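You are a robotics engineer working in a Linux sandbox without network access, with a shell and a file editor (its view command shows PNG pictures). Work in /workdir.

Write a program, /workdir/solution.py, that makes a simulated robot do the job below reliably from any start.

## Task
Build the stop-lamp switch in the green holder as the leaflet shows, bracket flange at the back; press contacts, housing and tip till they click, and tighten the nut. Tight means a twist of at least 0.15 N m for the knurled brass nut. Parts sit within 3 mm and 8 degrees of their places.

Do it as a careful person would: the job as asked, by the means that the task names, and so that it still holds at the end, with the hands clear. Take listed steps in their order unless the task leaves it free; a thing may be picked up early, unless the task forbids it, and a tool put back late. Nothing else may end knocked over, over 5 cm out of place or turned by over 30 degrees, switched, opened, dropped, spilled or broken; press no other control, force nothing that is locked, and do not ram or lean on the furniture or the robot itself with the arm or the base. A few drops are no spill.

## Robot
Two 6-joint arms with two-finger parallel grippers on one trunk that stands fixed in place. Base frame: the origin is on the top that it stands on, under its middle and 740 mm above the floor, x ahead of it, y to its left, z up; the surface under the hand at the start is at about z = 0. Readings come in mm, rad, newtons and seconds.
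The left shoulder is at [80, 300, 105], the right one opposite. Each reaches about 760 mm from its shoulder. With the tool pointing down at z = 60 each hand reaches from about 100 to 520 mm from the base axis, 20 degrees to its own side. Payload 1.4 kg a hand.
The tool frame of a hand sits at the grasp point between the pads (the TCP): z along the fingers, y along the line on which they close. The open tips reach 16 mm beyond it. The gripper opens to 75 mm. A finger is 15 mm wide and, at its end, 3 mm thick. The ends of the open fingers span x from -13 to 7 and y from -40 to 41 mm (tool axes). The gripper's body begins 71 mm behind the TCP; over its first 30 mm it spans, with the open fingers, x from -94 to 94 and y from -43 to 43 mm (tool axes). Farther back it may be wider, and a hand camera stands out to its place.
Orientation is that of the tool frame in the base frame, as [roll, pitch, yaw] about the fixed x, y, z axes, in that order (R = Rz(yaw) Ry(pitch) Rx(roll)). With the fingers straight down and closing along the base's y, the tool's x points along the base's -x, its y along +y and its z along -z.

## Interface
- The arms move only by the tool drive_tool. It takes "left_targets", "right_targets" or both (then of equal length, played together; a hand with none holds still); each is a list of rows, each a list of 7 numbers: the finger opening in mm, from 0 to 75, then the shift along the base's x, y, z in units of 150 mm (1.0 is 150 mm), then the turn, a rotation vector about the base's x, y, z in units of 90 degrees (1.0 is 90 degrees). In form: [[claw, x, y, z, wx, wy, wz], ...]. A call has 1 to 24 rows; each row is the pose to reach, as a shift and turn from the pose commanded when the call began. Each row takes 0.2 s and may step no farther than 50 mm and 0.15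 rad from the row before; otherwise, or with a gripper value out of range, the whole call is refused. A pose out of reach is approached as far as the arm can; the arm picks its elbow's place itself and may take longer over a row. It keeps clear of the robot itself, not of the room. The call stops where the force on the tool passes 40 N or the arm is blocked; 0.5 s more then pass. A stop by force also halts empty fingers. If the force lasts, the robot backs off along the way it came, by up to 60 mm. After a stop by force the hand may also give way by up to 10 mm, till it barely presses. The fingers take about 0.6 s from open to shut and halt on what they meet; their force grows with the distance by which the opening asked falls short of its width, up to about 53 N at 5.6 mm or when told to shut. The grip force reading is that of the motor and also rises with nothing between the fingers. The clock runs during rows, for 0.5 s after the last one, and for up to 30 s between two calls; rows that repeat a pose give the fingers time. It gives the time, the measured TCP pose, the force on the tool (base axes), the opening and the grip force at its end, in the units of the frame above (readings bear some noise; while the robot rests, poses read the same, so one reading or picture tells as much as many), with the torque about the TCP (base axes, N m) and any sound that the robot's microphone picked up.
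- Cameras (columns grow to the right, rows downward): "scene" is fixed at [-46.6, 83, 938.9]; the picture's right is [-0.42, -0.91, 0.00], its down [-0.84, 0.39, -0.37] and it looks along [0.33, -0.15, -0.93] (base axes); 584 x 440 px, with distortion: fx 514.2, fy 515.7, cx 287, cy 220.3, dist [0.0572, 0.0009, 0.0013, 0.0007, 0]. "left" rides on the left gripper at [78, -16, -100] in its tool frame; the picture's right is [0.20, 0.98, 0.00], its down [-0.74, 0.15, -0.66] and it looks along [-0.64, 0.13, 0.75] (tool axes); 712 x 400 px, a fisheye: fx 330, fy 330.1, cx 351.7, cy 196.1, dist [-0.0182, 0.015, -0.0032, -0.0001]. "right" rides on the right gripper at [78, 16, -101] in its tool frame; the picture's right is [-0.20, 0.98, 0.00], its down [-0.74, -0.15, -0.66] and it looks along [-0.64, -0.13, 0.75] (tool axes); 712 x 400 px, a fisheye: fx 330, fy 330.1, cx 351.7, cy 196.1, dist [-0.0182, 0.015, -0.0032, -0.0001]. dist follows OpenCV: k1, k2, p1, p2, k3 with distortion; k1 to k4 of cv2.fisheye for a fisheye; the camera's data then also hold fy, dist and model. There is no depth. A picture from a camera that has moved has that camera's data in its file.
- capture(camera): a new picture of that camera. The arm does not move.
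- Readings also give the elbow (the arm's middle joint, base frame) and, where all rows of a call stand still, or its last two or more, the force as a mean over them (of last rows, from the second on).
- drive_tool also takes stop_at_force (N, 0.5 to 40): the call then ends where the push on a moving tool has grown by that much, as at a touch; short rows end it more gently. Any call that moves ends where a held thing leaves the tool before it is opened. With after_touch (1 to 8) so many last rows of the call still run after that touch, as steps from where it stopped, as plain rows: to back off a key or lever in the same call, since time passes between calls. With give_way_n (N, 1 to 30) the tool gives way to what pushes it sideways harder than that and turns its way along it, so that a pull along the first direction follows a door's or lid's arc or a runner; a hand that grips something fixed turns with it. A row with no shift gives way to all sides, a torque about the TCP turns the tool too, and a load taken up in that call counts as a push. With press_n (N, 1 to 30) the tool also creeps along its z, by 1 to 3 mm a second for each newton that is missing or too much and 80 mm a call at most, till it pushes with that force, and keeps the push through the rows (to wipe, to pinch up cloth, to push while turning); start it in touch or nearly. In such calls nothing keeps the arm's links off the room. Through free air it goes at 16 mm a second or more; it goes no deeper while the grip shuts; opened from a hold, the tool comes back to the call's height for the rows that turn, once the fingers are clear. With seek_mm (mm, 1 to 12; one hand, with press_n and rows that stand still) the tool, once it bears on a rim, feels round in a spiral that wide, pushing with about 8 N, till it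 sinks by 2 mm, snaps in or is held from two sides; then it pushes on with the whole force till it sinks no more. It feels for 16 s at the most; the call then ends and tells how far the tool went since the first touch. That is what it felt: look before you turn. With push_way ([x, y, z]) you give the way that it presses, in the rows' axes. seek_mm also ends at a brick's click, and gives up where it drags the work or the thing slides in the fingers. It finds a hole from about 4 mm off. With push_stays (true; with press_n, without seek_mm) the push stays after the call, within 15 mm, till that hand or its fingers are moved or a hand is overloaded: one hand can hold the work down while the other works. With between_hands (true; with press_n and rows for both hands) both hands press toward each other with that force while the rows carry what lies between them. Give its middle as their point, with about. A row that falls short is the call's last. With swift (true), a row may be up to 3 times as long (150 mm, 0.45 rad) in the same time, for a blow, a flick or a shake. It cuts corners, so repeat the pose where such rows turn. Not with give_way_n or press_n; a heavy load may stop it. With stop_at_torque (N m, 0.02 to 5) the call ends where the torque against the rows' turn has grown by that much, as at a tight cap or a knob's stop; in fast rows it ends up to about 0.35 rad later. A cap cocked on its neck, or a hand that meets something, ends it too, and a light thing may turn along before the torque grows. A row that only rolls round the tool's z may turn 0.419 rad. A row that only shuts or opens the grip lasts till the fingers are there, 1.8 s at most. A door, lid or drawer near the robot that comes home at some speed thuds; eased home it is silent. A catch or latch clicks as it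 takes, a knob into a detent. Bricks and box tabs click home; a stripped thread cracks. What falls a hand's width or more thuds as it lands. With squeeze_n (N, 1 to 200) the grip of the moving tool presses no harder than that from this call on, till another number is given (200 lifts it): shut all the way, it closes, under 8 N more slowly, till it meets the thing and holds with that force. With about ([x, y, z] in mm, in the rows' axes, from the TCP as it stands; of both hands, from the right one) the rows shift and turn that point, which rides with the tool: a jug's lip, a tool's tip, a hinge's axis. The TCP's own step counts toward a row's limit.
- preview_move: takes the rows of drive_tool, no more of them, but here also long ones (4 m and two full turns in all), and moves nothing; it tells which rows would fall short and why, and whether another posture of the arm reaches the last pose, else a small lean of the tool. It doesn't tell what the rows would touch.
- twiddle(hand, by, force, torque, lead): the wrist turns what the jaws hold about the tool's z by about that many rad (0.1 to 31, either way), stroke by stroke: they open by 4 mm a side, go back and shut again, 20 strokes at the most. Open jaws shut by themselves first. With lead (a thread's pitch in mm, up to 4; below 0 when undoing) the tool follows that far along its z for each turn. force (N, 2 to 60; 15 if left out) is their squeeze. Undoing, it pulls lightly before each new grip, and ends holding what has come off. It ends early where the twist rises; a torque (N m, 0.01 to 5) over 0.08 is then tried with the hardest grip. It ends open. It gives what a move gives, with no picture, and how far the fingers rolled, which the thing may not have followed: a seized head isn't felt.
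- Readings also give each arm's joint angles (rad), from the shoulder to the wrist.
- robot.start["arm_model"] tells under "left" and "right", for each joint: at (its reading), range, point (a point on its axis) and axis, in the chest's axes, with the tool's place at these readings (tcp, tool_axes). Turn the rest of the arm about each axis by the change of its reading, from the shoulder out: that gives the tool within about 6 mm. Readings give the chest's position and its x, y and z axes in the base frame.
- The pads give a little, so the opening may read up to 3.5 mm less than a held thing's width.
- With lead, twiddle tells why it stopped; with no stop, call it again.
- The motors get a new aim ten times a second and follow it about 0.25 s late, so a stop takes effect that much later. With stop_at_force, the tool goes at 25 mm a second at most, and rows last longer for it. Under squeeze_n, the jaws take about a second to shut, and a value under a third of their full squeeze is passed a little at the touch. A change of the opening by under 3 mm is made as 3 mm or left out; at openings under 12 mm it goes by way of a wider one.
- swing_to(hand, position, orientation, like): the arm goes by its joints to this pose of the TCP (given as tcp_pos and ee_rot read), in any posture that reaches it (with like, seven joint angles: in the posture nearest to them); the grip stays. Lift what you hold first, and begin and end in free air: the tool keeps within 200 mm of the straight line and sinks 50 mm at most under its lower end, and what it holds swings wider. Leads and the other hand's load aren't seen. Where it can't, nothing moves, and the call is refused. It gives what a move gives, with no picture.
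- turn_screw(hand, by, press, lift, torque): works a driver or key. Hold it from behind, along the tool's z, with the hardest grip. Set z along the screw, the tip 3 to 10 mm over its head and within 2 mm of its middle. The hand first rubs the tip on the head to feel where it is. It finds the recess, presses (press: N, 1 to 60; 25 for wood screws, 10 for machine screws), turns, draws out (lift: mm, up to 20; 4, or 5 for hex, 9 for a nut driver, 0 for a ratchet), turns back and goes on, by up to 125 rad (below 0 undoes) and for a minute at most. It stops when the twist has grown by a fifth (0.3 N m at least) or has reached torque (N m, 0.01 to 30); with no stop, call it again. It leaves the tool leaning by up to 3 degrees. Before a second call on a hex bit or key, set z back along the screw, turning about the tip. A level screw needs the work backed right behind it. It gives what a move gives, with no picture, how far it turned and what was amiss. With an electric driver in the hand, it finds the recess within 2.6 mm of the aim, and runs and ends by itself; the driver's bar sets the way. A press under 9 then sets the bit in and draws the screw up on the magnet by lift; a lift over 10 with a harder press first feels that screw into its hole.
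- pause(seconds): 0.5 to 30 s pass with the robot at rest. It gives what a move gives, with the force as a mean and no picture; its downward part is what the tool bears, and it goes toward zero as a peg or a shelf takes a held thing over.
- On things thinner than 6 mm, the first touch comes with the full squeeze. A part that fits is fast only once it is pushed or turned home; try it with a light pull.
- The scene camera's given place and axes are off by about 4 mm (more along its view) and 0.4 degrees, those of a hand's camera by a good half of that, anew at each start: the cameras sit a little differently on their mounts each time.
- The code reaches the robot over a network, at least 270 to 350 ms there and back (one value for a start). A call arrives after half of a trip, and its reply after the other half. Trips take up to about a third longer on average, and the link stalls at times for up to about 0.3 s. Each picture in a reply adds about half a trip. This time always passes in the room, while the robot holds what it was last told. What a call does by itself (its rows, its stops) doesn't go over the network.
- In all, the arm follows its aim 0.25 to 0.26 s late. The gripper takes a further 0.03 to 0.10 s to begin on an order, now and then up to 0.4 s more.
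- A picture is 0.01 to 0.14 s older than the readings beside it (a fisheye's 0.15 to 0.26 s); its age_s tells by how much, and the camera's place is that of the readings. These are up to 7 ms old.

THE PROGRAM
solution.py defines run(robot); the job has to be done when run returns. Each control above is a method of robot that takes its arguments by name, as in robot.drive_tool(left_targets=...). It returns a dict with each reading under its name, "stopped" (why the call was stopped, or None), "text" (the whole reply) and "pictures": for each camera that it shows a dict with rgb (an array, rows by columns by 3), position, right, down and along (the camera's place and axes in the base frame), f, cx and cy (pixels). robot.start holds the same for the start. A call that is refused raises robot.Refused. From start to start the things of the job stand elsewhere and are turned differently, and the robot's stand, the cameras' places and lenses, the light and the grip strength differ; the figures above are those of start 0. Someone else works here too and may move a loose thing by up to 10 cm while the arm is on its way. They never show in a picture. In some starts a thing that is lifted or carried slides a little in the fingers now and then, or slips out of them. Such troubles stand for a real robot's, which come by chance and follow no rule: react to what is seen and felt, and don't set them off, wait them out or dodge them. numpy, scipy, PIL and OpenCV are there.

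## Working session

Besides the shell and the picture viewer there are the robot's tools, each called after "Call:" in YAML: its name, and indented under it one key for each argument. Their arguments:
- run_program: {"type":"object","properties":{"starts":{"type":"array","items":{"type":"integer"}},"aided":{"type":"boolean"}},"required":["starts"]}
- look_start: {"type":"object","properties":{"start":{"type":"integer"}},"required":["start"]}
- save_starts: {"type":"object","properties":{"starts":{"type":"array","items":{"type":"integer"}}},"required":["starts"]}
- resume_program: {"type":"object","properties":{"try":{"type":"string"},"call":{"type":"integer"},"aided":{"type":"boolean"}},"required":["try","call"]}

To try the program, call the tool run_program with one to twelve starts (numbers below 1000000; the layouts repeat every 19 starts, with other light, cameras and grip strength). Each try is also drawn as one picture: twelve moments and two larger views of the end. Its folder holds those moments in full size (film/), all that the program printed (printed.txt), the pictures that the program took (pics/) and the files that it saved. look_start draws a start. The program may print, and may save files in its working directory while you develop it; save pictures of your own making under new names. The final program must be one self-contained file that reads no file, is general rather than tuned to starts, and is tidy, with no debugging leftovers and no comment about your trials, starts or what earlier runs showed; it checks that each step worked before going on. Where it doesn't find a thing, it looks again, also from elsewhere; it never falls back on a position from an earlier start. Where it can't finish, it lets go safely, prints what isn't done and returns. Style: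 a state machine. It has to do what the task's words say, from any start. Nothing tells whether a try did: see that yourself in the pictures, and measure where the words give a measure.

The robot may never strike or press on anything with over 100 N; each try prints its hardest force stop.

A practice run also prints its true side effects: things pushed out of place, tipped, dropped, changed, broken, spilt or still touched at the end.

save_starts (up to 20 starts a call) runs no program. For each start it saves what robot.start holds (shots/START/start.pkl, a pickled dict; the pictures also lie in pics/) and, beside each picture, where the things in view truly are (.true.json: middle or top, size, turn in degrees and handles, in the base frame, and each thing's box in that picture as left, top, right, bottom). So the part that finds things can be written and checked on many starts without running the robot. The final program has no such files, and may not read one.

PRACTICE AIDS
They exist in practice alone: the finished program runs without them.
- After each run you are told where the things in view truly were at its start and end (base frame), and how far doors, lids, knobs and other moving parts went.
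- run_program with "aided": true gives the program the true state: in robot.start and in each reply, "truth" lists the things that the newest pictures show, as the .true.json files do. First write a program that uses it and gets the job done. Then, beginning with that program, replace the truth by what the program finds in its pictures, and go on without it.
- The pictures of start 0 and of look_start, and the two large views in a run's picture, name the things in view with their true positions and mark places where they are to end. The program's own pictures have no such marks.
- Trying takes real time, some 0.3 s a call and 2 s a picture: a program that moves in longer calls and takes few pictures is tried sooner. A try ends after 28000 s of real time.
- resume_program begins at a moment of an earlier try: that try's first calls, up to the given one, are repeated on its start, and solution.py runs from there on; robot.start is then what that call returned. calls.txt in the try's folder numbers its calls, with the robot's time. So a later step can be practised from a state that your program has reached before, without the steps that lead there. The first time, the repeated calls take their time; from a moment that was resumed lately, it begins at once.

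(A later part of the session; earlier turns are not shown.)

```bash
cd /workdir && cat src/i_job* | head -420
```

```text
# ---------------------------------------------------------------------------- the leaflet

class Step:
    """One part of the leaflet: its seat on its host and the gates that it passes on the way there.

    A gate is a height on the part's axis and a point of another thing that it has to meet.
    """

    def __init__(self, name, kind, host, seat, gates, drop=0.0, push=0.0, squeeze=40, yaw=0.0):
        self.name, self.kind, self.host, self.seat, self.gates = name, KINDS[kind], host, seat, gates
        self.drop, self.push, self.squeeze, self.yaw = drop, push, squeeze, yaw


PLUNGER_TOP, NECK_TOP = ("plunger", (0, 0, 41)), ("housing", (0, 0, 51))
STEPS = [
    Step("base", "base", "holder", (0, 0, 11), [(0, "holder", (0, 0, 23))]),
    Step("right contact", "contact", "base", (0, -9, 4.2), [(0, "base", (0, -9, 18.2))], push=28, squeeze=50),
    Step("left contact", "contact", "base", (0, 9, 4.2), [(0, "base", (0, 9, 18.2))], push=28, squeeze=50),
    Step("spring", "spring", "base", (0, 0, 18.2), [(0, "base", (0, 0, 28))], drop=4.5),
    Step("slider", "slider", "spring", (0, 0, 9.4), [(0, "spring", (0, 0, 13.9))], drop=1.0),
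    Step("plunger", "plunger", "slider", (0, 0, 9.4), [(0, "slider", (0, 0, 15.9))]),
    Step("housing", "housing", "base", (0, 0, 14), [(0, *PLUNGER_TOP), (33, *PLUNGER_TOP), (0, "base", (0, 0, 18.2))],
         push=28, squeeze=50),
    Step("bracket", "bracket", "housing", (0, 0, 34.9), [(0, *PLUNGER_TOP), (0, *NECK_TOP)], drop=1.5,
         yaw=2.5 * DEG),
    Step("washer", "washer", "housing", (0, 0, 36.9), [(0, *PLUNGER_TOP), (0, *NECK_TOP)], drop=6),
    Step("nut", "nut", "housing", (0, 0, 43.9), [(0, *PLUNGER_TOP), (0, *NECK_TOP)]),
    Step("tip", "tip", "plunger", (0, 0, 34), [(0, *PLUNGER_TOP)], push=28, squeeze=40)]
NUT_DOWN, NUT_TWIST, NUT_OPENING, STROKE = 38.9, 0.2, 33.0, 120 * DEG
SEARCH_ORDER = ["housing", "tip", "base", "right contact", "left contact", "slider", "bracket", "nut",
                "plunger", "spring", "washer"]


# ---------------------------------------------------------------------------- the job

class Job:
    """The state machine. Each state is a method that returns the next state."""

    MOST_TRIES = 12

    def __init__(self, robot):
        self.bench = Bench(robot)
        self.todo, self.done = list(STEPS), []
        self.tries = self.jams = 0
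        self.hold = self.goal = None
        self.last_seen, self.views, self.twists, self.heights = {}, [], [], []
        self.surveyed = self.watching = self.threaded = self.pressed = False

    def run(self, state=None):
        state = state or self.set_up
        while state is not None:
            checkpoint(self, state)  # dev
            try:
                state = state()
            except (Stopped, Trouble, self.bench.robot.Refused) as trouble:
                print(f"{self.step.name if self.todo else 'end'}: {trouble}")
                note("TROUBLE", Dev.state, trouble)  # dev
                self.tries += 1
                state = None if state == self.finish else self.recover if self.tries < self.MOST_TRIES else self.finish
        print("Not done: " + ", ".join(step.name for step in self.todo) if self.todo else "The switch is built.")

    @property
    def step(self):
        return self.todo[0]

    # ------------------------------------------------------------------------ states

    def set_up(self):
        """Finds the cameras' seats, the holder and the arms' errors, and looks over the table."""
        bench = self.bench
        if not self.tries:
            fit_mounts(bench)
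        above = bench.look_from_above()
        places = holder_candidates(above)
        if not places:
            raise Trouble("the holder doesn't show")
        bench.put("holder", HOLDER, places[self.tries // 2 % len(places)][1])
        self.map_floor([above, View(bench.robot.start["pictures"]["scene"])])
        self.views = []
        for arm in (bench.left, bench.right):
            arm.sightings = []
            views = calibrate(bench, arm)
            if len(views) < 4:
                raise Trouble("the hand cameras don't find the holder")
            self.map_floor(views)
            self.views += views + list(sweep(bench, arm))
            if arm is bench.left:
                bench.go(arm, bench.parking(arm))
        return self.survey

    def survey(self):
        """Finds the fixtures and the parts in the pictures taken so far."""
        bench, views = self.bench, self.views
        self.map_floor(views)
        for name in ("rack", "stand"):
            place = locate_fixture(bench, views, name)
            if place is not None:
                bench.put(name, KINDS[name].shape, place)
        for view in views:
            if not view.registered and not register(bench, view):
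                view.pose = view.arm.true.forward(view.joints)[0] @ view.arm.mount
        for step in sorted(STEPS, key=lambda step: SEARCH_ORDER.index(step.name)):
            for score, place in locate(bench, views, step.kind, step.name, step.kind.rests[:1])[:1]:
                if score > 0.62:
                    bench.put(step.name, step.kind.shape, place)
                elif score > 0.3:
                    self.last_seen[step.name] = carry(place, step.kind.centre)
        self.map_floor([])
        self.views, bench.ceiling, self.surveyed = [], 45, True
        return self.next_part

    def next_part(self):
        self.tries = self.jams = 0
        self.hold = self.goal = None
        self.threaded, self.bench.shunned, self.bench.ruled_out = False, [], []
        return self.find if self.todo else self.finish

    def find(self):
        """Makes sure that the step's part has a known pose."""
        bench, step = self.bench, self.step
        if step.name not in bench.things:
            place = search(bench, step.kind, step.name, self.last_seen.get(step.name))
            if place is None:
                self.tries += self.MOST_TRIES // 2
                raise Trouble("it is nowhere to be seen")
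            bench.put(step.name, step.kind.shape, place)
            bench.floor.explain(step.kind.shape, place)
            self.map_floor([])
        return self.plan

    def plan(self):
        """Chooses the hand, the grip and whether the part has to be put down on the way."""
        bench, step = self.bench, self.step
        place, seat = bench.things[step.name][1], self.seat_site()
        lift = max(26, seat.lift) if norm((place - seat.place)[:2, 3]) < 15 else 26
        way = best_way(bench, seat, source=Site(step.name, step.kind, place, lift))
        self.hold, self.goal, self.jams = *(way[:2] if way else (None, None)), 0
        if way is None:
            raise Trouble("no grip fits")
        return self.take

    def take(self):
        """Closes in on the part with a new look at each height, grips it and lifts it."""
        bench, step, hold, arm = self.bench, self.step, self.hold, self.hold.arm
        arm.grip = hold.opening
        self.approach(arm, hold.tool, hold.site.lift)
        corners = carry(hold.place, step.kind.corners)[:, 2]
        grounded = bench.finger_gap(shifted(hold.tool, -1.5 * Z), hold.opening, (step.name,)) < 0
        hover = 1.4 * (grounded and np.ptp(corners) < 3)
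        for lift in (corners.max() + 5 - carry(hold.tool, FINGER_ENDS)[:, 2].min(), hover + 1, hover):
            place = self.sight(arm)
            tool = place @ hold.twin @ hold.grip.pose
            if norm(gap(tool, hold.tool) * [1, 1, 1, 25, 25, 25]) > 6:
                self.withdraw(arm)
                self.tries += 1
                return self.plan if self.tries < self.MOST_TRIES else self.finish
            miss = arm.settle(shifted(tool, lift * Z), 1.6 if lift > hover else 0.7)
            note("take", round(lift, 1), show(gap(shifted(tool, lift * Z), arm.tool)))  # dev
        if miss > 1.5:
            arm.settle(shifted(tool, (hover + 4) * Z))
            if arm.settle(shifted(tool, hover * Z)) > 1.7:
                raise Trouble("the fingers can't get down beside it")
        if hover:
            arm.lower(tool, TIP * Z, -0.6, -4, 0.8)
            note("touch", show(gap(tool, arm.tool)), arm.force)  # dev
        arm.set_grip(0, squeeze_n=step.squeeze)
        note("shut", arm.opening, hold.grip.width, arm.reply[arm.side + "_gripper_force"])  # dev
        if not -3.6 < arm.opening - hold.grip.width < 1.5:
            bench.ruled_out += [carry(place, step.kind.centre)] * (arm.opening < 1 and self.tries > 1)
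            raise Trouble("the fingers didn't close on it as planned")
        seat = inverse(arm.tool) @ place @ hold.twin
        aside = carry(seat, carry(hold.grip.pose, 12 * Z))[1]
        bench.held[arm.side] = (step.kind.shape, shifted(seat, -aside * Y))
        self.forget_part()
        arm.glide(shifted(arm.tool, hold.site.lift * Z))
        self.weigh(arm, [bench.look(arm)])
        return self.carry

    def carry(self):
        """Keeps to the plan if the hand has about the grip that was planned; else plans anew."""
        bench, arm = self.bench, self.hold.arm
        grip = self.grip()
        if self.goal is None or not grip.near(self.goal.grip):
            way = best_way(bench, self.seat_site(), arm=arm, grip=grip, toll=4 * self.jams)
            if way is None:
                return self.let_fall
            self.goal = way[0]
        self.hold = self.goal
        note("carry", show_hold(bench, self.hold))  # dev
        return self.align if self.hold.site.final else self.put_down

    def put_down(self):
        """Sets the part on the table, to be taken anew."""
        bench, hold, arm = self.bench, self.hold, self.hold.arm
        self.approach(arm, hold.tool, hold.site.lift)
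        self.weigh(arm, [bench.look(arm)])
        self.move_part(shifted(hold.place, 6 * Z))
        self.sink(hold.place, 4, hold.drop or -3, 1.2, 0.3)
        self.let_go(hold.place)
        self.tries += 0.5
        return self.find if self.tries < self.MOST_TRIES else self.finish

    def let_fall(self):
        """Lets a part that can't be set down slide from the fingers just over the table."""
        bench, step, arm = self.bench, self.step, self.hold.arm
        spot = next(free_spots(bench, step.name, step.kind, arm))
        tool = pose(spot, arm.attitude(spot, 0, 15 * DEG))
        points = np.vstack([FINGER_ENDS, carry(bench.held[arm.side][1], step.kind.corners)])
        tool = shifted(tool, (2 - carry(tool, points)[:, 2].min()) * Z)
        self.approach(arm, tool, 30)
        arm.glide(shifted(tool, 6 * Z), 0.9)
        arm.glide(tool)
        arm.set_grip(arm.opening + 14)
        self.forget_part(carry(tool, TIP * Z))
        del bench.held[arm.side]
        self.withdraw(arm, 15)
        self.tries += 1
        return self.find if self.tries < self.MOST_TRIES else self.finish

    def align(self):
        """Brings the part over its seat and the left camera beside it, and measures the grip."""
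        bench, step, hold = self.bench, self.step, self.hold
        self.approach(bench.right, hold.tool, hold.site.lift)
        busy = [bench.right.reach(shifted(hold.tool, lift * Z)) for lift in (hold.site.lift, 0)] + [bench.right.joints]
        path = way_to_watch(bench, step.kind.shape, shifted(hold.place, hold.site.lift * Z), busy)
        self.watching = path is not None
        if path:
            bench.left.travel(path)
        self.observe()
        if not self.grip().near(hold.grip):
            self.tries += 0.5
            return self.carry if self.tries < self.MOST_TRIES else self.finish
        self.move_part(shifted(self.gates()[0][1], 9 * Z), 0.9)
        return self.insert

    def insert(self):
        """Leads the part through its gates, with a new look and a new try where it stalls."""
        step, hold = self.step, self.hold
        index, stalls, hold.arm.sounds = 0, 0, ""
        while index < len(step.gates):
            rise, place = self.gates()[index]
            if self.rise() > rise + 2 or stalls:
                if self.rise() > rise + 6.5 and index:
                    self.sink(place, self.rise() - rise - 2.5, 4, 2.5)
                self.move_part(shifted(place, 4 * Z))
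                self.observe()
                rise, place = self.gates()[index]
            if self.sink(place, min(3, self.rise() - rise - 1), -min(4.5, rise - hold.drop), 1.1, 0.35):
                index, stalls = index + 1, 0
            else:
                stalls += 1
                note("stall", index, round(self.rise() - rise, 1))  # dev
                if stalls > 4:
                    raise Trouble("it jams at the entry")
        place = self.seat() @ hold.twin
        enough = hold.drop + 5.5 if step.push else max(hold.drop + 2.2, rise - 6)
        for _ in range(3):
            self.sink(place, self.rise() - 2, hold.drop or -2.5, 1.8)
            note("sunk to", show(gap(self.part(), self.seat() @ hold.twin)))  # dev
            place = None if self.rise() < enough else self.wriggle(place)
            if place is None:
                break
        if self.rise() > enough:
            raise Trouble("it stops short of its seat")
        return self.press if step.push else self.release

    def press(self):
        """Pushes harder and harder till the part clicks."""
        step, arm = self.step, self.bench.right
        rest = arm.command
        for force in np.arange(4, step.push + 1, 4):
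            if "snap" in arm.sounds:
                break
            command = rest + arm.load(-force * Z)
            arm.send([(arm.command + command) / 2, command, command, command])
            note("press", force, arm.force, show(gap(self.part(), self.seat() @ self.hold.twin)))  # dev
        self.pressed = "snap" in arm.sounds
        arm.send([rest + share * (arm.command - rest) for share in (0.75, 0.5, 0.25, 0, 0)])
        return self.release

    def release(self):
        self.let_go(self.seat())
        return self.check

    def check(self):
        """Looks whether the part sits in its place; one that doesn't is taken again."""
        step = self.step
        if not self.in_place(step, self.watch(), sure=bool(step.push) and self.pressed):
            raise Trouble("it doesn't sit in its place")
        if step.push and not self.pressed and self.bench.things[step.name][1][2, 3] > self.seat()[2, 3] + 0.7:
            raise Trouble("it didn't click")
        return self.reach_nut if step.name == "nut" else self.tick_off

    def reach_nut(self):
        """Sets the open fingers round the nut."""
        bench, arm = self.bench, self.bench.right
        self.threaded, self.watching, arm.grip = True, False, NUT_OPENING
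        bench.go(bench.left, bench.parking(bench.left), 8)
        self.approach(arm, self.nut_tool(0), 14)
        self.nut_height()
        arm.settle(shifted(self.nut_tool(0), 11 * Z), 1.3)
        self.twists, self.heights = [], []
        return self.run_down

    def run_down(self):
        """One stroke with a grip so light that the fingers slip when the nut is down."""
        arm = self.bench.right
        self.grip_nut(10)
        arm.glide(shifted(self.nut_tool(STROKE), -0.6 * Z), 0.0)
        self.twists.append(arm.twist)
        arm.set_grip(NUT_OPENING)
        self.heights.append(self.nut_height())
        note("stroke", round(self.heights[-1], 2), self.twists[-1])  # dev
        down = sum(height < NUT_DOWN + 0.6 for height in self.heights)
        if down > 2 or (down and self.twists[-1] > np.median(self.twists) + 0.08):
            return self.tighten
        if len(self.heights) > 24:
            raise Trouble("it doesn't run down the thread")
        return self.run_down

    def tighten(self):
        """Turns on in small steps with a firm grip, till the twist stays well over that of the free nut."""
        arm, free = self.bench.right, np.median(self.twists)
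        self.grip_nut(50)
        for angle in np.arange(2, 110, 2) * DEG:
            arm.glide(self.nut_tool(angle), 0.0)
            twists = [arm.twist - free]
            while twists[0] > 1.3 * NUT_TWIST and len(twists) < 5:
                arm.send([arm.command] * 2)
                twists.append(arm.twist - free)
            note("tighten", round(angle / DEG), free, np.array(twists), show(gap(arm.tool, self.nut_tool(angle))))  # dev
            if len(twists) > 2 and np.mean(twists[2:]) > NUT_TWIST:
                arm.set_grip(NUT_OPENING)
                self.withdraw(arm, 15)
                print(f"nut: tightened with {np.mean(twists[2:]):.2f} N m")
                if self.nut_height() > NUT_DOWN + 1:
                    raise Trouble("it is tight but not down")
                return self.tick_off
        arm.set_grip(NUT_OPENING)
        return self.run_down

    def tick_off(self):
        self.done.append(self.todo.pop(0).name)
        return self.next_part

    def recover(self):
        """Gets the hands clear and goes on from what is then known."""
        bench = self.bench
        if not self.surveyed:
            for arm in (bench.right, bench.left):
                arm.travel([bench.parking(arm)])
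            return self.set_up
        arm = self.hold.arm if self.hold else bench.right
        if self.hold and not self.threaded:
            bench.shunned.append(self.hold.tool)
        if arm.side in bench.held and self.gripping(arm):
            self.withdraw(arm)
            self.jams += 1
            if self.jams > 1:
                self.goal = None
            return self.carry
        if arm.side in bench.held:
            self.forget_part(carry(self.part(), self.step.kind.centre))
            del bench.held[arm.side]
        arm.set_grip(max(arm.grip, arm.opening + 5, self.hold.opening if self.hold else 0))
        self.withdraw(arm)
        if self.threaded:
            return self.reach_nut
        self.forget_part()
        return self.audit

    def audit(self):
        """Looks at the holder; loose parts that have left their places go back on the list."""
        bench = self.bench
        views = list(look_round(bench, carry(bench.holder, 35 * Z), 190))
        self.watching = False
        while self.done and views:
            step = STEPS[len(self.done) - 1]
            if step.push or step.name == "nut" or self.in_place(step, views):
                break
            self.todo.insert(0, step)
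            self.done.pop()
            self.forget_part()
        return self.find

    def finish(self):
        """Lets go of what a hand still holds and takes both hands away."""
        bench = self.bench
        if self.hold and self.hold.arm.side in bench.held:
            self.withdraw(self.hold.arm)
            self.let_fall()
        for arm in (bench.left, bench.right):
            if "holder" in bench.things:
                self.withdraw(arm)
                bench.go(arm, bench.parking(arm))
        return None

    # ------------------------------------------------------------------------ looking

    def map_floor(self, views):
        bench = self.bench
        for view in views:
            bench.floor.carve(view)
        for thing in bench.things.values():
            bench.floor.explain(*thing)
        bench.floor.update(bench.holder[0, 3] + 50)

    def forget_part(self, point=None):
        """Drops the known pose of the step's part, but keeps in mind where to look for it."""
        step = self.step
        if step.name in self.bench.things:
            self.last_seen[step.name] = carry(self.bench.things.pop(step.name)[1], step.kind.centre)
        if point is not None:
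            self.last_seen[step.name] = point

    def sight(self, arm):
        """The pose of the step's part in a new picture; it has to lie about where it lay.
```

```bash
cd /workdir && sed -n 420,610p src/i_job.py
```

```text
        Its height is known better than the hand's, so a difference in height goes to the hand.
        """
        bench, step, kind = self.bench, self.step, self.step.kind
        view, old = bench.look(arm), bench.things[step.name][1]
        register(bench, view)
        centre = carry(old, kind.centre)
        finder = Finder(bench, view, kind, step.name, centre, 8)
        firmness = stiffness([2, 2, 0.4 if view.registered else 1.2], kind.play(old, 0.012), pivot=centre - old[:3, 3])
        fit = hunt([view], kind, old, firmness, finder.others)
        score, moved = finder.score(fit), carry(fit.pose, kind.centre) - centre
        note("sight", round(score, 2), view.registered, show(gap(fit.pose, old)))  # dev
        snap(self, [view], [(step.kind.shape, fit.pose)])  # dev
        if score < (0.28 if norm(moved) < 1.5 else 0.45):
            raise Trouble("it isn't where it was")
        arm.correct(-moved[2] * Z)
        bench.put(step.name, kind.shape, shifted(fit.pose, -moved[2] * Z))
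        return bench.things[step.name][1]

    def gripping(self, arm):
        return arm.opening > max(1.0, 0.3 * self.hold.grip.width)

    def grip(self):
        """The grip that the hand has, as last measured."""
        return Grip(inverse(self.bench.held[self.hold.arm.side][1]), self.hold.grip.width)

    def weigh(self, arm, views):
        """Measures how the part sits in the fingers."""
        bench, step = self.bench, self.step
        if not self.gripping(arm):
            raise Trouble("it has left the fingers")
        tool, place = arm.tool, arm.tool @ bench.held[arm.side][1]
        pivot, others = carry(tool, (TIP - 3) * Z) - place[:3, 3], bench.near(place[:3, 3], 150)
        fits, roll = [], 0.12 if step.kind.shape.sheets else 0.045
        for slack in (0.7 * len(views), 3, 5):
            firmness = stiffness([slack, 0.6, slack], [roll, 0.05 * slack, roll], tool[:3, :3], pivot)
            fits.append(hunt(views, step.kind, place, firmness, others))
            fit = fits[-1]; note("weigh", len(views), round(fit.agreement, 2), round(fit.colour, 2), fit.count, show(gap(inverse(tool) @ fit.pose, inverse(tool) @ place)), arm.opening)  # dev
            if fits[-1].agreement > 0.55:
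                break
        fit = max(fits, key=lambda fit: fit.agreement - 0.05 * fits.index(fit))
        snap(self, views, [(step.kind.shape, fit.pose)])  # dev
        if fit.agreement > 0.3:
            bench.held[arm.side] = (step.kind.shape, inverse(tool) @ fit.pose)

    def watch(self):
        """Pictures of the holder from the right hand and, if it is there, from the left."""
        bench, views = self.bench, []
        for arm in (bench.right, bench.left)[:1 + self.watching]:
            view = bench.look(arm)
            if register(bench, view, ("holder",)) or arm is bench.right:
                views.append(view)
        return views

    def observe(self):
        """Measures the held part and the parts that it has to meet."""
        bench, step = self.bench, self.step
        views = self.watch()
        for name in sorted({step.host} | {gate[1] for gate in step.gates}):
            if name != "holder":
                shape, place = bench.things[name]
                others = bench.near(place[:3, 3], 90, (name,)) + bench.loads()
                fit = fit_thing(views, shape, place, stiffness([0.4, 0.4, 0.2], 0.01), others, NARROW)
                note("host", name, round(fit.agreement, 2), fit.count, show(gap(fit.pose, place)))  # dev
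                bench.put(name, shape, fit.pose)
        self.weigh(bench.right, views)

    def in_place(self, step, views, sure=False):
        """Measures a part at its seat; whether it sits there."""
        bench, seat = self.bench, self.seat(step)
        firmness = stiffness([1, 1, 2.5], [0.05, 0.05, 0.05 if step.kind.fold else 0.002])
        fit = hunt(views, step.kind, seat, firmness, bench.near(seat[:3, 3], 60, (step.name,)))
        note("check", step.name, round(fit.agreement, 2), round(fit.colour, 2), fit.count, show(gap(fit.pose, seat)), show_pose(bench, fit.pose))  # dev
        snap(self, views, [(step.kind.shape, fit.pose)])  # dev
        off = np.abs(gap(fit.pose, seat))
        sits = fit.agreement > 0.35 and fit.colour > 0.3 and norm(off[:2]) < 2.5 and off[2] < 2 and off[3:].max() < 9 * DEG
        bench.put(step.name, step.kind.shape, fit.pose if sits or not sure else seat)
        return sits or sure

    # ------------------------------------------------------------------------ where the part belongs

    def seat(self, step=None):
        """The pose in which a step's part belongs, on its host as that stands."""
        things, step = self.bench.things, step or self.step
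        frame = things["housing" if "housing" in self.done else "base" if self.done else "holder"][1]
        yaw = heading(self.bench.holder[:3, 0])
        yaw += wrap(heading(frame[:3, 0]) - yaw, np.pi)
        return pose(self.point_of(step.host, step.seat), turn(Z * (yaw + step.yaw)))

    def point_of(self, name, point):
        return carry(self.bench.things[name][1], point)

    def gates(self):
        """For each gate, how far above the seat the part meets it, and the part's pose there."""
        seat, result = self.seat(), []
        for height, name, point in self.step.gates:
            place = pose(self.point_of(name, point) - height * Z, seat[:3, :3])
            result.append((place[2, 3] - seat[2, 3], place @ self.hold.twin))
        return result

    def seat_site(self):
        step, seat = self.step, self.seat()
        rise = self.point_of(*step.gates[0][1:])[2] - seat[2, 3]
        return Site(step.name, step.kind, seat, rise + 9, step.drop, final=True, lean_cost=3 if step.push else 1.5)

    # ------------------------------------------------------------------------ the nut

    def nut_tool(self, angle):
        """The tool's pose on the nut, an angle into a stroke."""
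        place, arm = self.bench.things["nut"][1], self.bench.right
        yaw = heading(place[:3, 3] - arm.base) + STROKE / 2 - angle
        return pose(place[:3, 3] + (TIP + 2.5) * Z, turn(Z * yaw) @ FINGERS_DOWN)

    def grip_nut(self, squeeze):
        arm = self.bench.right
        arm.glide(self.nut_tool(-0.04), 0.7)
        arm.settle(self.nut_tool(0), 1.3)
        arm.set_grip(0, squeeze_n=squeeze)

    def nut_height(self):
        """Measures how high the nut stands on the housing."""
        bench, kind = self.bench, self.step.kind
        views, old = self.watch(), bench.things["nut"][1]
        fit = hunt(views, kind, old, stiffness([0.3, 0.3, 1.2], [0.02, 0.02, 0.002]), bench.near(old[:3, 3], 60, ("nut",)))
        height = carry(inverse(bench.things["housing"][1]), fit.pose[:3, 3])[2]
        snap(self, views, [(kind.shape, fit.pose)])  # dev
        bench.put("nut", kind.shape, pose(self.point_of("housing", height * Z), old[:3, :3]))
        return height

    # ------------------------------------------------------------------------ moving

    def part(self):
        arm = self.hold.arm
        return arm.tool @ self.bench.held[arm.side][1]

    def approach(self, arm, tool, lift):
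        """Goes through free air to a posture well above a pose of the tool."""
        bench, over = self.bench, arm.reach(shifted(tool, lift * Z))
        rise = max(14, bench.ceiling + 16 - carry(shifted(tool, lift * Z), FINGER_ENDS)[:, 2].min())
        goal = None if over is None else bench.raised(arm, over, rise)
        if goal is None or not bench.go(arm, goal):
            raise Trouble("the way there is blocked")

    def withdraw(self, arm, least=0):
        """Lifts the hand straight up, clear of what stands round it."""
        bench = self.bench
        ends = carry(arm.tool, FINGER_ENDS)
        tops = [carry(place, np.vstack(shape.corners))[:, 2].max()
                for shape, place in bench.near(ends.mean(axis=0), 25, ("mast",))]
        rise = max([bench.ceiling] + tops) + 12 - ends[:, 2].min()
        arm.glide(shifted(arm.tool, max(rise, least) * Z))

    def rise(self):
        """How far the held part is above its seat."""
        return self.part()[2, 3] - self.seat()[2, 3]

    def move_part(self, place, trust=0.6):
        arm = self.hold.arm
        arm.glide(place @ inverse(self.bench.held[arm.side][1]), trust)
        moved(place, self.part(), arm.force)  # dev

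    def sink(self, place, first, last, stride, trust=0.0):
        """Lowers the part from one height above a pose to another; False where something holds it up."""
        arm = self.hold.arm
        seat = self.bench.held[arm.side][1]
        return arm.lower(place @ inverse(seat), seat[:3, 3], first, last, stride, trust)

    def wriggle(self, place):
        """Stirs a stuck part under a light push; the pose above which it slipped on down, or None."""
        height, swing = self.part()[2, 3] - place[2, 3], 0.25 / self.step.kind.shape.high[:2].max()
        for index, share in enumerate((1, 2, 0, -1, -2, 0)):
            stirred = nudged(place, np.r_[0.7 * np.cos(2.1 * index), 0.7 * np.sin(2.1 * index), 0, 0, 0, share * swing])
            self.move_part(shifted(stirred, (height - 2.4) * Z), 0.0)
            if self.part()[2, 3] - place[2, 3] < height - 1.3:
                return stirred
        return None

    def let_go(self, place):
        bench, arm = self.bench, self.hold.arm
        arm.set_grip(self.hold.opening)
        del bench.held[arm.side]
        bench.put(self.step.name, self.step.kind.shape, place)
        self.withdraw(arm, 15)


def run(robot):
    Job(robot).run()
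```

```bash
cd /workdir && cat src/e_bench.py src/g_plan.py
```

```text
# ---------------------------------------------------------------------------- the bench

class Floor:
    """Where the cameras have seen bare table, and how high whatever covers the rest may be."""

    CELL = 4
    CORNER = np.array([-120, -640])

    def __init__(self):
        self.free = np.zeros((210, 320), bool)
        self.cells = np.dstack([*np.indices(self.free.shape)]) * self.CELL + self.CORNER
        self.heights = np.zeros(self.free.shape, np.float32)

    def carve(self, view):
        points = np.dstack([self.cells, np.zeros(self.free.shape)])
        pixels = view.project(points)
        rays = unit(points - view.eye)
        bare = sample(cv2.erode(view.tint("table"), np.ones((3, 3))), pixels) > 0.6
        self.free |= bare & view.shows(pixels) & (rays[..., 2] < -0.45) & (rays @ view.pose[:3, 2] > 0.3)

    def outline(self, shape, place, grow):
        """The cells under a shape."""
        mask = np.zeros(self.free.shape, np.uint8)
        for corners in shape.corners:
            hull = cv2.convexHull(np.float32(carry(place, corners)[:, :2] - self.CORNER)[:, ::-1] / self.CELL)
            cv2.fillConvexPoly(mask, hull.round().astype(np.int32), 1)
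        return cv2.distanceTransform(1 - mask, cv2.DIST_L2, 3) <= grow / self.CELL

    def explain(self, shape, place):
        top = min(60, carry(place, np.vstack(shape.corners))[:, 2].max())
        self.free |= self.outline(shape, place, 7 + 0.25 * top)

    def update(self, behind):
        """Large covered patches are the leaflets, leaning back from x = behind on, or the wall."""
        covered = cv2.morphologyEx(np.uint8(~self.free), cv2.MORPH_OPEN, np.ones((3, 3), np.uint8))
        large = cv2.morphologyEx(covered, cv2.MORPH_OPEN, np.ones((15, 15), np.uint8)) > 0
        large = (cv2.dilate(np.uint8(large), np.ones((7, 7), np.uint8)) & covered) > 0
        leaning = large & (self.cells[..., 0] > behind)
        run = np.zeros(self.free.shape)
        for row in range(1, len(run)):
            run[row] = (run[row - 1] + self.CELL) * leaning[row]
        beside = cv2.dilate(np.uint8(self.free & (self.cells[..., 0] > 170)), np.ones((131, 1), np.uint8))
        wall = np.roll(np.cumsum(beside, axis=1) == 0, 2, axis=1) & (self.cells[..., 1] < -440)
        wall[:, :2] = True
        self.small = (covered > 0) & ~large
        self.heights = np.where(wall, 600, np.maximum(run * 1.45, 36 * self.small).clip(0, 270))
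        self.beyond = cv2.erode(np.uint8(large), np.ones((7, 7), np.uint8)) > 0
        self.levels = np.r_[5:45:10, 50:300:15]
        self.gaps = np.array([cv2.distanceTransform(np.uint8(self.heights < level), cv2.DIST_L2, 5)
                              for level in self.levels]) * self.CELL - self.CELL / 2

    def cell(self, points):
        row, column = ((np.asarray(points)[..., :2] - self.CORNER) / self.CELL).round().astype(int).T
        return row.clip(0, self.free.shape[0] - 1), column.clip(0, self.free.shape[1] - 1)

    def distance(self, points):
        """About how far the points are from the things that no model explains."""
        aside = self.gaps[(slice(None), *self.cell(points))]
        above = points[:, 2] - self.levels[:, None] - 5
        return np.where(aside > 0, np.hypot(aside, above.clip(0)), above).min(axis=0)


class Bench:
    """The two arms, all that is known to stand on the table, and safe ways between it."""

    def __init__(self, robot):
        self.robot = robot
        self.right, self.left = Arm(robot, "right"), Arm(robot, "left")
        self.floor = Floor()
        self.things = {"mast": (MAST, pose())}
        for arm in (self.right, self.left):
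            self.things[arm.side + " foot"] = (FOOT, pose([*arm.base[:2], 0]))
        self.held, self.shunned, self.ruled_out = {}, [], []
        self.ceiling = 55

    @property
    def holder(self):
        return self.things["holder"][1]

    def other(self, arm):
        return self.left if arm is self.right else self.right

    def put(self, name, shape, place):
        self.things[name] = (shape, place)

    def loads(self):
        return [(self.held[arm.side][0], arm.tool @ self.held[arm.side][1])
                for arm in (self.right, self.left) if arm.side in self.held]

    def look(self, arm):
        view = arm.look()
        view.other_hands = self.other(arm).solids()
        return view

    def look_from_above(self):
        view = View(self.robot.capture(camera="scene")["pictures"]["scene"])
        view.other_hands = self.right.solids() + self.left.solids()
        return view

    def support(self, point):
        """The height of the fixtures' top, or of the table, under a point."""
        top, foot = np.array([[point[0], point[1], 40.0]]), np.array([point[0], point[1], 0.0])
        shares = [shape.first_hits(carry(inverse(place), top), carry(inverse(place), foot), 0)[0]
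                  for shape, place in self.fixtures()]
        return 40 * (1 - min([1] + shares))

    def fixtures(self):
        return [self.things[name] for name in ("holder", "rack", "stand") if name in self.things]

    def near(self, point, radius, skip=()):
        """The things that come within about a radius of a point."""
        found = []
        for name, (shape, place) in self.things.items():
            local = (point - place[:3, 3]) @ place[:3, :3]
            if name not in skip and norm(local - local.clip(shape.low, shape.high)) < radius:
                found.append((shape, place))
        return found

    def distance(self, points, skip=(), limit=60):
        """The least distance of some points from the known things."""
        middle = points.mean(axis=0)
        radius = np.linalg.norm(points - middle, axis=1).max()
        return min([limit] + [shape.distance(carry(inverse(place), points)).min()
                              for shape, place in self.near(middle, radius + limit, skip)])

    def room(self, points, skip=(), limit=60):
        """The least distance of some points from all that stands on the table."""
        return min(self.distance(points, skip, limit), self.floor.distance(points).min())

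    def finger_gap(self, tool, opening, skip=(), things=None):
        """How far the fingers keep from the table and the known things, finely measured."""
        fingers = [tool @ place for place in finger_places(opening)]
        points = np.vstack([carry(place, FINGER_SKIN) for place in fingers])
        least = min(8, points[:, 2].min()) if things is None else 8
        for shape, place in self.near(tool[:3, 3], 75 + opening / 2, skip) if things is None else things:
            local = carry(inverse(place), points)
            local = local[((local > shape.low - 8) & (local < shape.high + 8)).all(axis=1)]
            apart = shape.distance(local).min() if len(local) else 8
            if apart < least + 3 and shape not in (MAST, FOOT):
                skin = shape.skin(2)
                skin = skin[((skin > local.min(axis=0) - 8) & (skin < local.max(axis=0) + 8)).all(axis=1)] if len(local) else skin
                apart = min([apart] + [FINGER.distance(carry(inverse(finger) @ place, skin)).min(initial=8) for finger in fingers])
            least = min(least, apart)
        return float(least)

    def body_gap(self, arm, joints, skip=()):
        """How far the palm, the camera and the links keep from the table and the things."""
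        palm = carry(arm.true.forward(joints)[0], arm.palm.skin(18))
        balls = arm.balls(joints)[3:]
        gaps = [self.floor.distance(balls), MAST.distance(balls)]
        return float(min(palm[:, 2].min(), self.room(palm, skip), (np.array(gaps) - BALL_RADII[3:]).min()))

    def arm_gap(self, arm, joints, other_joints=None):
        """How far one arm keeps from the other, less the distance that the robot itself wants."""
        other = self.other(arm)
        postures = [(arm, joints), (other, other.joints if other_joints is None else other_joints)]
        balls = [a.balls(q) for a, q in postures]
        solids = [a.solids(a.true.forward(q)[0]) for a, q in postures]
        hands = [np.vstack([carry(place, shape.skin(18)) for shape, place in hand]) for hand in solids]
        gaps = [(cdist(*balls) - BALL_RADII - BALL_RADII[:, None]).min()]
        gaps += [(cdist(hand, centres) - BALL_RADII).min() for hand, centres in zip(hands, balls[::-1])]
        if np.linalg.norm(hands[0] - solids[1][-1][1][:3, 3], axis=1).min() < 220:
            gaps += [shape.distance(carry(inverse(place), hands[0])).min() for shape, place in solids[1]]
        return float(min(gaps)) - 12

    def clearance(self, arm, joints):
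        """How far an arm in a posture, with its load, keeps from everything."""
        tool = arm.true.forward(joints)[0]
        solids = arm.solids(tool, max(arm.opening, arm.grip))[:2]
        if arm.side in self.held:
            shape, seat = self.held[arm.side]
            solids.append((shape, tool @ seat))
        points = np.vstack([carry(place, shape.skin(7)) for shape, place in solids])
        return min(points[:, 2].min() - self.ceiling, self.room(points), self.body_gap(arm, joints),
                   self.arm_gap(arm, joints))

    def raised(self, arm, joints, rise, inward=0):
        """A posture with the hand higher and nearer the arm's base, leaning if it has to."""
        tool = arm.true.forward(joints)[0]
        radial = unit((tool[:3, 3] - arm.base) * [1, 1, 0])
        for lean in np.arange(0, 60, 4) * DEG:
            aim = nudged(tool, np.r_[rise * Z - inward * radial, np.cross(radial, Z) * lean])
            result = arm.true.solve(aim, joints)
            if arm.true.room(result) > 0.02:
                return result
        return None

    def path_clear(self, arm, waypoints, margin):
        """Whether the way keeps the margin; near its ends, as much of it as they have."""
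        postures = [waypoints[0]]
        for a, b in zip(waypoints, waypoints[1:]):
            count = int(np.abs((b - a) * [450, 400, 350, 250, 200, 130]).max() / 14) + 1
            postures += [a + (b - a) * (i + 1) / count for i in range(count)]
        ends = [self.clearance(arm, joints) for joints in (postures[0], postures[-1])]
        count = len(postures) - 1
        for index in sorted(range(1, count), key=lambda i: -(i & -i)):
            needed = min(margin, ends[0] + 2 * index - 3, ends[1] + 2 * (count - index) - 3)
            if self.clearance(arm, postures[index]) < needed:
                return False
        return True

    def route(self, arm, goal, margin=14, start=None):
        """Joint waypoints from where the arm is to a posture, over and round the things."""
        start = arm.joints if start is None else start
        if self.path_clear(arm, [start, goal], margin):
            return [goal]
        heights = [arm.true.forward(joints)[0][2, 3] for joints in (start, goal)]
        for inward, level in itertools.product((0, 60, 130), (70, 100, 130, 165, 210)):
            vias = []
            for joints, height in zip((start, goal), heights):
                top = self.raised(arm, joints, max(level - height, 0))
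                radius = norm((arm.true.forward(joints)[0][:3, 3] - arm.base)[:2])
                pull = min(inward, radius - 200)
                vias.append([top, self.raised(arm, top, 0, pull)] if pull > 0 and top is not None else [top])
            path = vias[0] + vias[1][::-1] + [goal]
            if all(joints is not None for joints in path) and self.path_clear(arm, [start] + path, margin):
                return path
        return None

    def go(self, arm, goal, margin=14):
        """Takes an arm to a posture, after the other arm has made room if it must."""
        path = None if self.arm_gap(arm, goal) < 5 else self.route(arm, goal, margin)
        other = self.other(arm)
        if path is None and np.abs(other.joints - self.parking(other)).max() > 0.15:
            aside = self.route(other, self.parking(other), 8)
            if aside is not None:
                other.travel(aside)
                path = self.route(arm, goal, margin)
        if path is None:
            path = self.route(arm, goal, 4)
        if path is not None:
            arm.travel(path)
        return path is not None

    def parking(self, arm):
        point = arm.base * [1, 1, 0] + [190, 70 * (arm is self.left), 125]
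        return arm.reach(pose(point, arm.attitude(point, 0)))

    def outlook(self, arm, target, distance, spin=0.0, tilt=0.0, lean=0.0, sight=(0, -0.25, 1)):
        """A free posture in which the camera sees a point in the given direction of its own."""
        for farther in (0, 20, 45, 80):
            for extra in np.arange(0, 50, 4) * DEG:
                rotation = arm.attitude(target, spin, lean + extra, tilt)
                eye = target - (distance + farther) * rotation @ arm.mount[:3, :3] @ unit(sight)
                joints = arm.reach(pose(eye - rotation @ arm.mount[:3, 3], rotation))
                if joints is not None:
                    if self.clearance(arm, joints) > 16:
                        return joints
                    break
        return None


# ---------------------------------------------------------------------------- choosing grips

FINGER_ENDS = np.vstack([carry(place, FINGER.corners[0]) for place in finger_places(0)])
HAND_ENDS = np.array([(97, 0, -86), (-94, 0, -71), (-80, 0, -56)])
STOPOVER_COST = 5.0


class Site:
    """A pose in which a part is taken or left, the lift above it and how far it may fall."""

    def __init__(self, name, kind, place, lift, drop=0.0, final=False, lean_cost=1.0, margin=3):
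        self.name, self.kind, self.place = name, kind, place
        self.lift, self.drop, self.final, self.lean_cost, self.margin = lift, drop, final, lean_cost, margin

    def holds(self, arm, grips, takes):
        """The holds that pass the quick tests; takes tells whether for taking, for leaving or for both."""
        poses = np.array([grip.pose for grip in grips])
        widths = np.array([grip.width for grip in grips])
        result = []
        for place in self.kind.variants(self.place):
            tools, rooms = place @ poses, {}
            ends = (tools[:, 2, :3] @ FINGER_ENDS.T).min(axis=1) + tools[:, 2, 3]
            ends = ends - np.abs(tools[:, 2, 1]) * (widths / 2 + 2) + self.drop
            hand = (tools[:, 2, :3] @ HAND_ENDS.T).min(axis=1) + tools[:, 2, 3]
            for index in np.flatnonzero((tools[:, 2, 2] < -0.48) & (np.abs(tools[:, 2, 1]) < 0.5)
                                        & (ends > -0.3) & (hand > self.margin)):
                tool = tools[index]
                attitude = (self, arm, *tool[:3, :2].round(2).ravel())
                if attitude not in rooms:
                    rooms[attitude] = min(arm.true.room(arm.true.guess(shifted(tool, lift * Z)) - arm.true.errors[:6])
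                                          for lift in (0, self.lift))
                if rooms[attitude] > 0.01:
                    lean = np.arccos(min(1, -tool[2, 2])) / (25 * DEG)
                    cost = self.lean_cost * lean ** 2 + 6 * max(0, 0.16 - rooms[attitude]) + 2 * abs(tool[2, 1])
                    result += [Hold(attitude, grips[index], place, taking, cost) for taking in takes]
        return result


class Hold:
    """One grip on a part at one site, to take it or to leave it there, and what that costs."""

    def __init__(self, attitude, grip, place, taking, cost):
        self.attitude, self.grip, self.place, self.taking = attitude, grip, place, taking
        self.site, self.arm = attitude[:2]
        self.cost = cost + (grip.cost if taking else 0 if self.site.final else STOPOVER_COST)
        self.checked, self.opening, self.drop = False, grip.width + 8, 0.0

    @property
    def tool(self):
        return self.place @ self.grip.pose

    @property
    def twin(self):
        return inverse(self.site.place) @ self.place

    def check(self, bench):
        """Adds what tight room costs; infinite where the hand doesn't fit."""
        site, tool = self.site, self.tool
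        self.checked, plain, self.cost = True, self.cost, np.inf
        body = np.inf
        for lift in (0, site.lift / 2, site.lift):
            joints = self.arm.reach(shifted(tool, lift * Z))
            body = -1 if joints is None else min(body, bench.body_gap(self.arm, joints, (site.name,)))
            if body < site.margin:
                return
        shunned = sum(norm(gap(other, tool) * [1, 1, 1, 25, 25, 25]) < 14 for other in bench.shunned)
        self.cost = plain + 2.5 * shunned + 0.15 * max(0, 15 - body) + self.fit_fingers(bench)

    def fit_fingers(self, bench):
        """Chooses the opening and the drop; gives what the lack of room round the fingers costs."""
        site, width, skip = self.site, self.grip.width, (self.site.name,)
        if self.taking and bench.finger_gap(self.tool, width + 1.5, things=[(site.kind.shape, self.place)]) < 0:
            return np.inf
        flat = np.ptp(carry(self.place, site.kind.corners)[:, 2]) < 3
        spares, best = (9, 6, 4.5) if self.taking else (5, 3.6), np.inf
        drops = np.linspace(0, site.drop, 4) if site.drop and not self.taking else [0]
        for spare, drop in itertools.product(spares, drops):
            extra = 0.25 * (spares[0] - spare) + 0.2 * drop
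            if extra >= best:
                continue
            tool = shifted(self.tool, drop * Z)
            near = min(bench.finger_gap(tool, opening, skip) for opening in (width, width + spare))
            if near < (-0.3 if flat else 0.4):
                continue
            aside = min(bench.finger_gap(shifted(tool, lift * Z), width + spare, skip) for lift in (3, 8, 16))
            tips = np.vstack([carry(tool @ place, FINGER.skin(7)) for place in finger_places(width + spare)])
            unknown = bench.floor.distance(tips).min()
            extra += 0.4 * max(0, 1.5 - near) + 0.6 * max(0, 4 - aside) + 0.5 * max(0, 5 - unknown)
            if aside > 0.4 and unknown > -3 and extra < best:
                best, self.opening, self.drop = extra, width + spare, drop
        return best


def cheapest_chain(bench, holds, start, seat):
    """About the cheapest chain of holds from a site, or from a hand's grip, to the seat; and its cost.

    Holds are checked only as a chain needs them. One that fails casts doubt on those of its attitude.
    """
    nodes, attitudes = {seat: 0, start: 1}, {}
    links = [(hold.site, (hold.arm, hold.grip))[::1 if hold.taking else -1] for hold in holds]
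    tails, heads = np.int32([[nodes.setdefault(node, len(nodes)) for node in link] for link in links]).reshape(-1, 2).T
    groups = np.array([attitudes.setdefault(hold.attitude, len(attitudes)) for hold in holds])
    costs, unchecked = np.array([hold.cost for hold in holds]), np.array([not hold.checked for hold in holds])
    for checks in range(900):
        weights, ahead = costs + unchecked * (0.4 + 0.012 * checks), np.r_[0, np.full(len(nodes) - 1, np.inf)]
        for _ in range(8):
            np.minimum.at(ahead, tails, weights + ahead[heads])
        if np.isinf(ahead[1]):
            break
        chain = []
        while not chain or heads[chain[-1]]:
            node = heads[chain[-1]] if chain else 1
            chain.append(np.where(tails == node, weights + ahead[heads], np.inf).argmin())
        if not unchecked[chain].any():
            return [holds[index] for index in chain], costs[chain].sum()
        for index in chain[-1:] + chain:
            if unchecked[index]:
                holds[index].check(bench)
                costs[index], unchecked[index] = holds[index].cost, False
                if np.isinf(costs[index]):
                    costs[unchecked & (groups == groups[index])] += 0.7
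                    break
    return None, np.inf


def free_spots(bench, name, kind, arm):
    """Yields bare places on the table, well apart, where this hand may leave a part for the right hand."""
    def cost(spot):
        radius = norm((spot - bench.right.base)[:2])
        room = bench.room(np.array([spot + 3 * Z]), (name,), 110) - kind.size / 2
        stretch = max(0, norm((spot - arm.base)[:2]) - 380)
        tight = 3 * max(0, 45 - room) + 0.7 * max(0, 90 - room) + 1000 * (room < 15)
        return tight + 0.6 * abs(radius - 255) + stretch + 0.15 * norm(spot - bench.holder[:3, 3])

    spots = sorted((np.array([x, y, 0.0]) for x in range(120, 420, 12) for y in range(-400, 200, 12)), key=cost)
    while spots:
        yield spots[0]
        spots = [spot for spot in spots if norm(spot - spots[0]) > 85]


def stopovers(bench, seat, arm):
    """Yields groups of sites where a part may be left on its way, the likeliest first.

    A sheet may also lie on the rack with its head over the edge, where a hand can lean farther.
    """
    name, kind = seat.name, seat.kind
    rests = [rest for rest in kind.rests if kind.steadiness(rest) > 0.41]
    if kind.shape.sheets and "rack" in bench.things:
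        rack, head = bench.things["rack"][1], heading(rests[0][:3, 2])
        edges = [(side * 11, y, np.pi * (side < 0)) for side in (-1, 1) for y in (-40, -20, 0, 20, 40)]
        edges += [(0, side * 52.4, side * np.pi / 2) for side in (-1, 1)]
        places = [rack @ pose((x, y, RACK.high[2]), turn(Z * (yaw - head))) @ rests[0] for x, y, yaw in edges]
        yield [Site(name, kind, place, 30, margin=6) for place in places
               if bench.distance(carry(place, kind.shape.skin(2)) + 5 * Z, (name,)) > 4]
    for spot in itertools.islice(free_spots(bench, name, kind, arm), 6):
        yield [Site(name, kind, pose(spot, turn(Z * yaw)) @ rest, 30, drop=1.0, margin=6)
               for rest in rests for yaw in kind.yaws(rest)[::2]]


def best_way(bench, seat, source=None, arm=None, grip=None, toll=0.0):
    """The holds that bring a part to its seat, from a site or from a hand's grip; or None.

    Stopovers are added till the way is cheap enough. The toll is for keeping the grip to the end.
    """
    grips, arms = seat.kind.grips, (bench.right, bench.left)
    holds = seat.holds(bench.right, grips, [False]) if source else []
    if source:
        start, arm = source, arms[bool(source.place[1, 3] > bench.holder[1, 3] + 60)]
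        holds += [hold for hand in arms for hold in source.holds(hand, grips, [True])]
    else:
        start, holds = (arm, grip), seat.holds(arm, [grip], [False]) if arm is bench.right else []
        for hold in holds:
            hold.cost += toll
    way, cost = cheapest_chain(bench, holds, start, seat)
    if cost > STOPOVER_COST + 3 and not source:
        holds += seat.holds(bench.right, grips, [False])
    for count, sites in enumerate(stopovers(bench, seat, arm) if cost > STOPOVER_COST + 3 else ()):
        for site, hand in itertools.product(sites, arms):
            if norm((site.place[:3, 3] - hand.base)[:2]) < 500:
                holds += site.holds(hand, grips, [True, False])
                holds += site.holds(hand, [grip], [False]) if hand is arm and not source else []
        way, cost = min((way, cost), cheapest_chain(bench, holds, start, seat), key=lambda found: found[1])
        if cost < 14 + 5 * count:
            break
    note("way", round(cost, 1), len(holds), sum(h.checked for h in holds), *[show_hold(bench, hold) for hold in way or []])  # dev
    return way


def way_to_watch(bench, shape, place, busy):
    """Waypoints to where the left camera sees a part and the holder from the side, or None."""
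    arm, target = bench.left, carry(place, np.vstack(shape.corners).mean(axis=0))
    right_tool = bench.right.true.forward(busy[0])[0]
    right_eye = carry(right_tool, bench.right.mount[:3, 3])
    covers = bench.right.solids(right_tool) + bench.near(target, 200)
    lowest = carry(place, shape.skin(3))
    lowest = lowest[lowest[:, 2] < lowest[:, 2].min() + 14]
    marks = carry(bench.holder, HOLDER.points[HOLDER.points[:, 2] > 7][::12]) + 0.5 * Z

    def merit(eye):
        shares = []
        for points in (lowest, marks):
            hidden = np.zeros(len(points), bool)
            for thing, at in covers:
                hidden |= thing.hides(carry(inverse(at), points), carry(inverse(at), eye), -0.3)
            shares.append(1 - hidden.mean())
        across = np.sin(angle_between(eye - target, right_eye - target))
        return shares[0] * min(1, 2 * shares[1]) * across * (200 / norm(eye - target)) ** 0.7

    def framed(camera):
        seen = unit(carry(inverse(camera), [target, bench.holder[:3, 3] + 15 * Z]))
        aside = np.abs(seen[:, 0])
        return ((aside < 0.68) & (seen[:, 1] > -0.42) & (seen[:, 1] < np.minimum(0.3, 0.8 * aside - 0.08))
                & (seen[:, 2] > 0)).all()

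    def free(joints):
        return all(bench.arm_gap(arm, joints, other) > 9 for other in busy) and bench.clearance(arm, joints) > 8

    toward = heading(arm.base - target)
    eyes = [target + distance * np.array([np.cos(toward + a) * np.cos(e), np.sin(toward + a) * np.cos(e), np.sin(e)])
            for distance in (200, 230, 260, 300) for a in np.arange(-40, 41, 13) * DEG
            for e in np.array([13, 21, 30, 40]) * DEG]
    camera = arm.tool @ arm.mount
    staying = merit(camera[:3, 3]) if framed(camera) and free(arm.joints) else 0
    for value, eye in sorted(((merit(eye), eye) for eye in eyes), key=lambda e: -e[0]):
        if staying > 0.8 * value:
            break
        options = []
        for lean, spin in itertools.product(np.arange(2, 80, 9) * DEG, np.arange(-100, 101, 25) * DEG):
            rotation = arm.attitude(eye, spin, lean)
            tool = pose(eye - rotation @ arm.mount[:3, 3], rotation)
            tips = carry(tool, TIP * Z)
            if tips[2] > bench.ceiling + 12 and tips[1] > target[1] + 35 and framed(tool @ arm.mount):
                options.append((-norm((tips - right_tool[:3, 3])[:2]), tool))
        for _, tool in sorted(options, key=lambda option: option[0])[:4]:
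            joints = arm.reach(tool)
            path = bench.route(arm, joints, 7) if joints is not None and free(joints) else None
            if path is not None:
                return path
    return [] if staying else None
```

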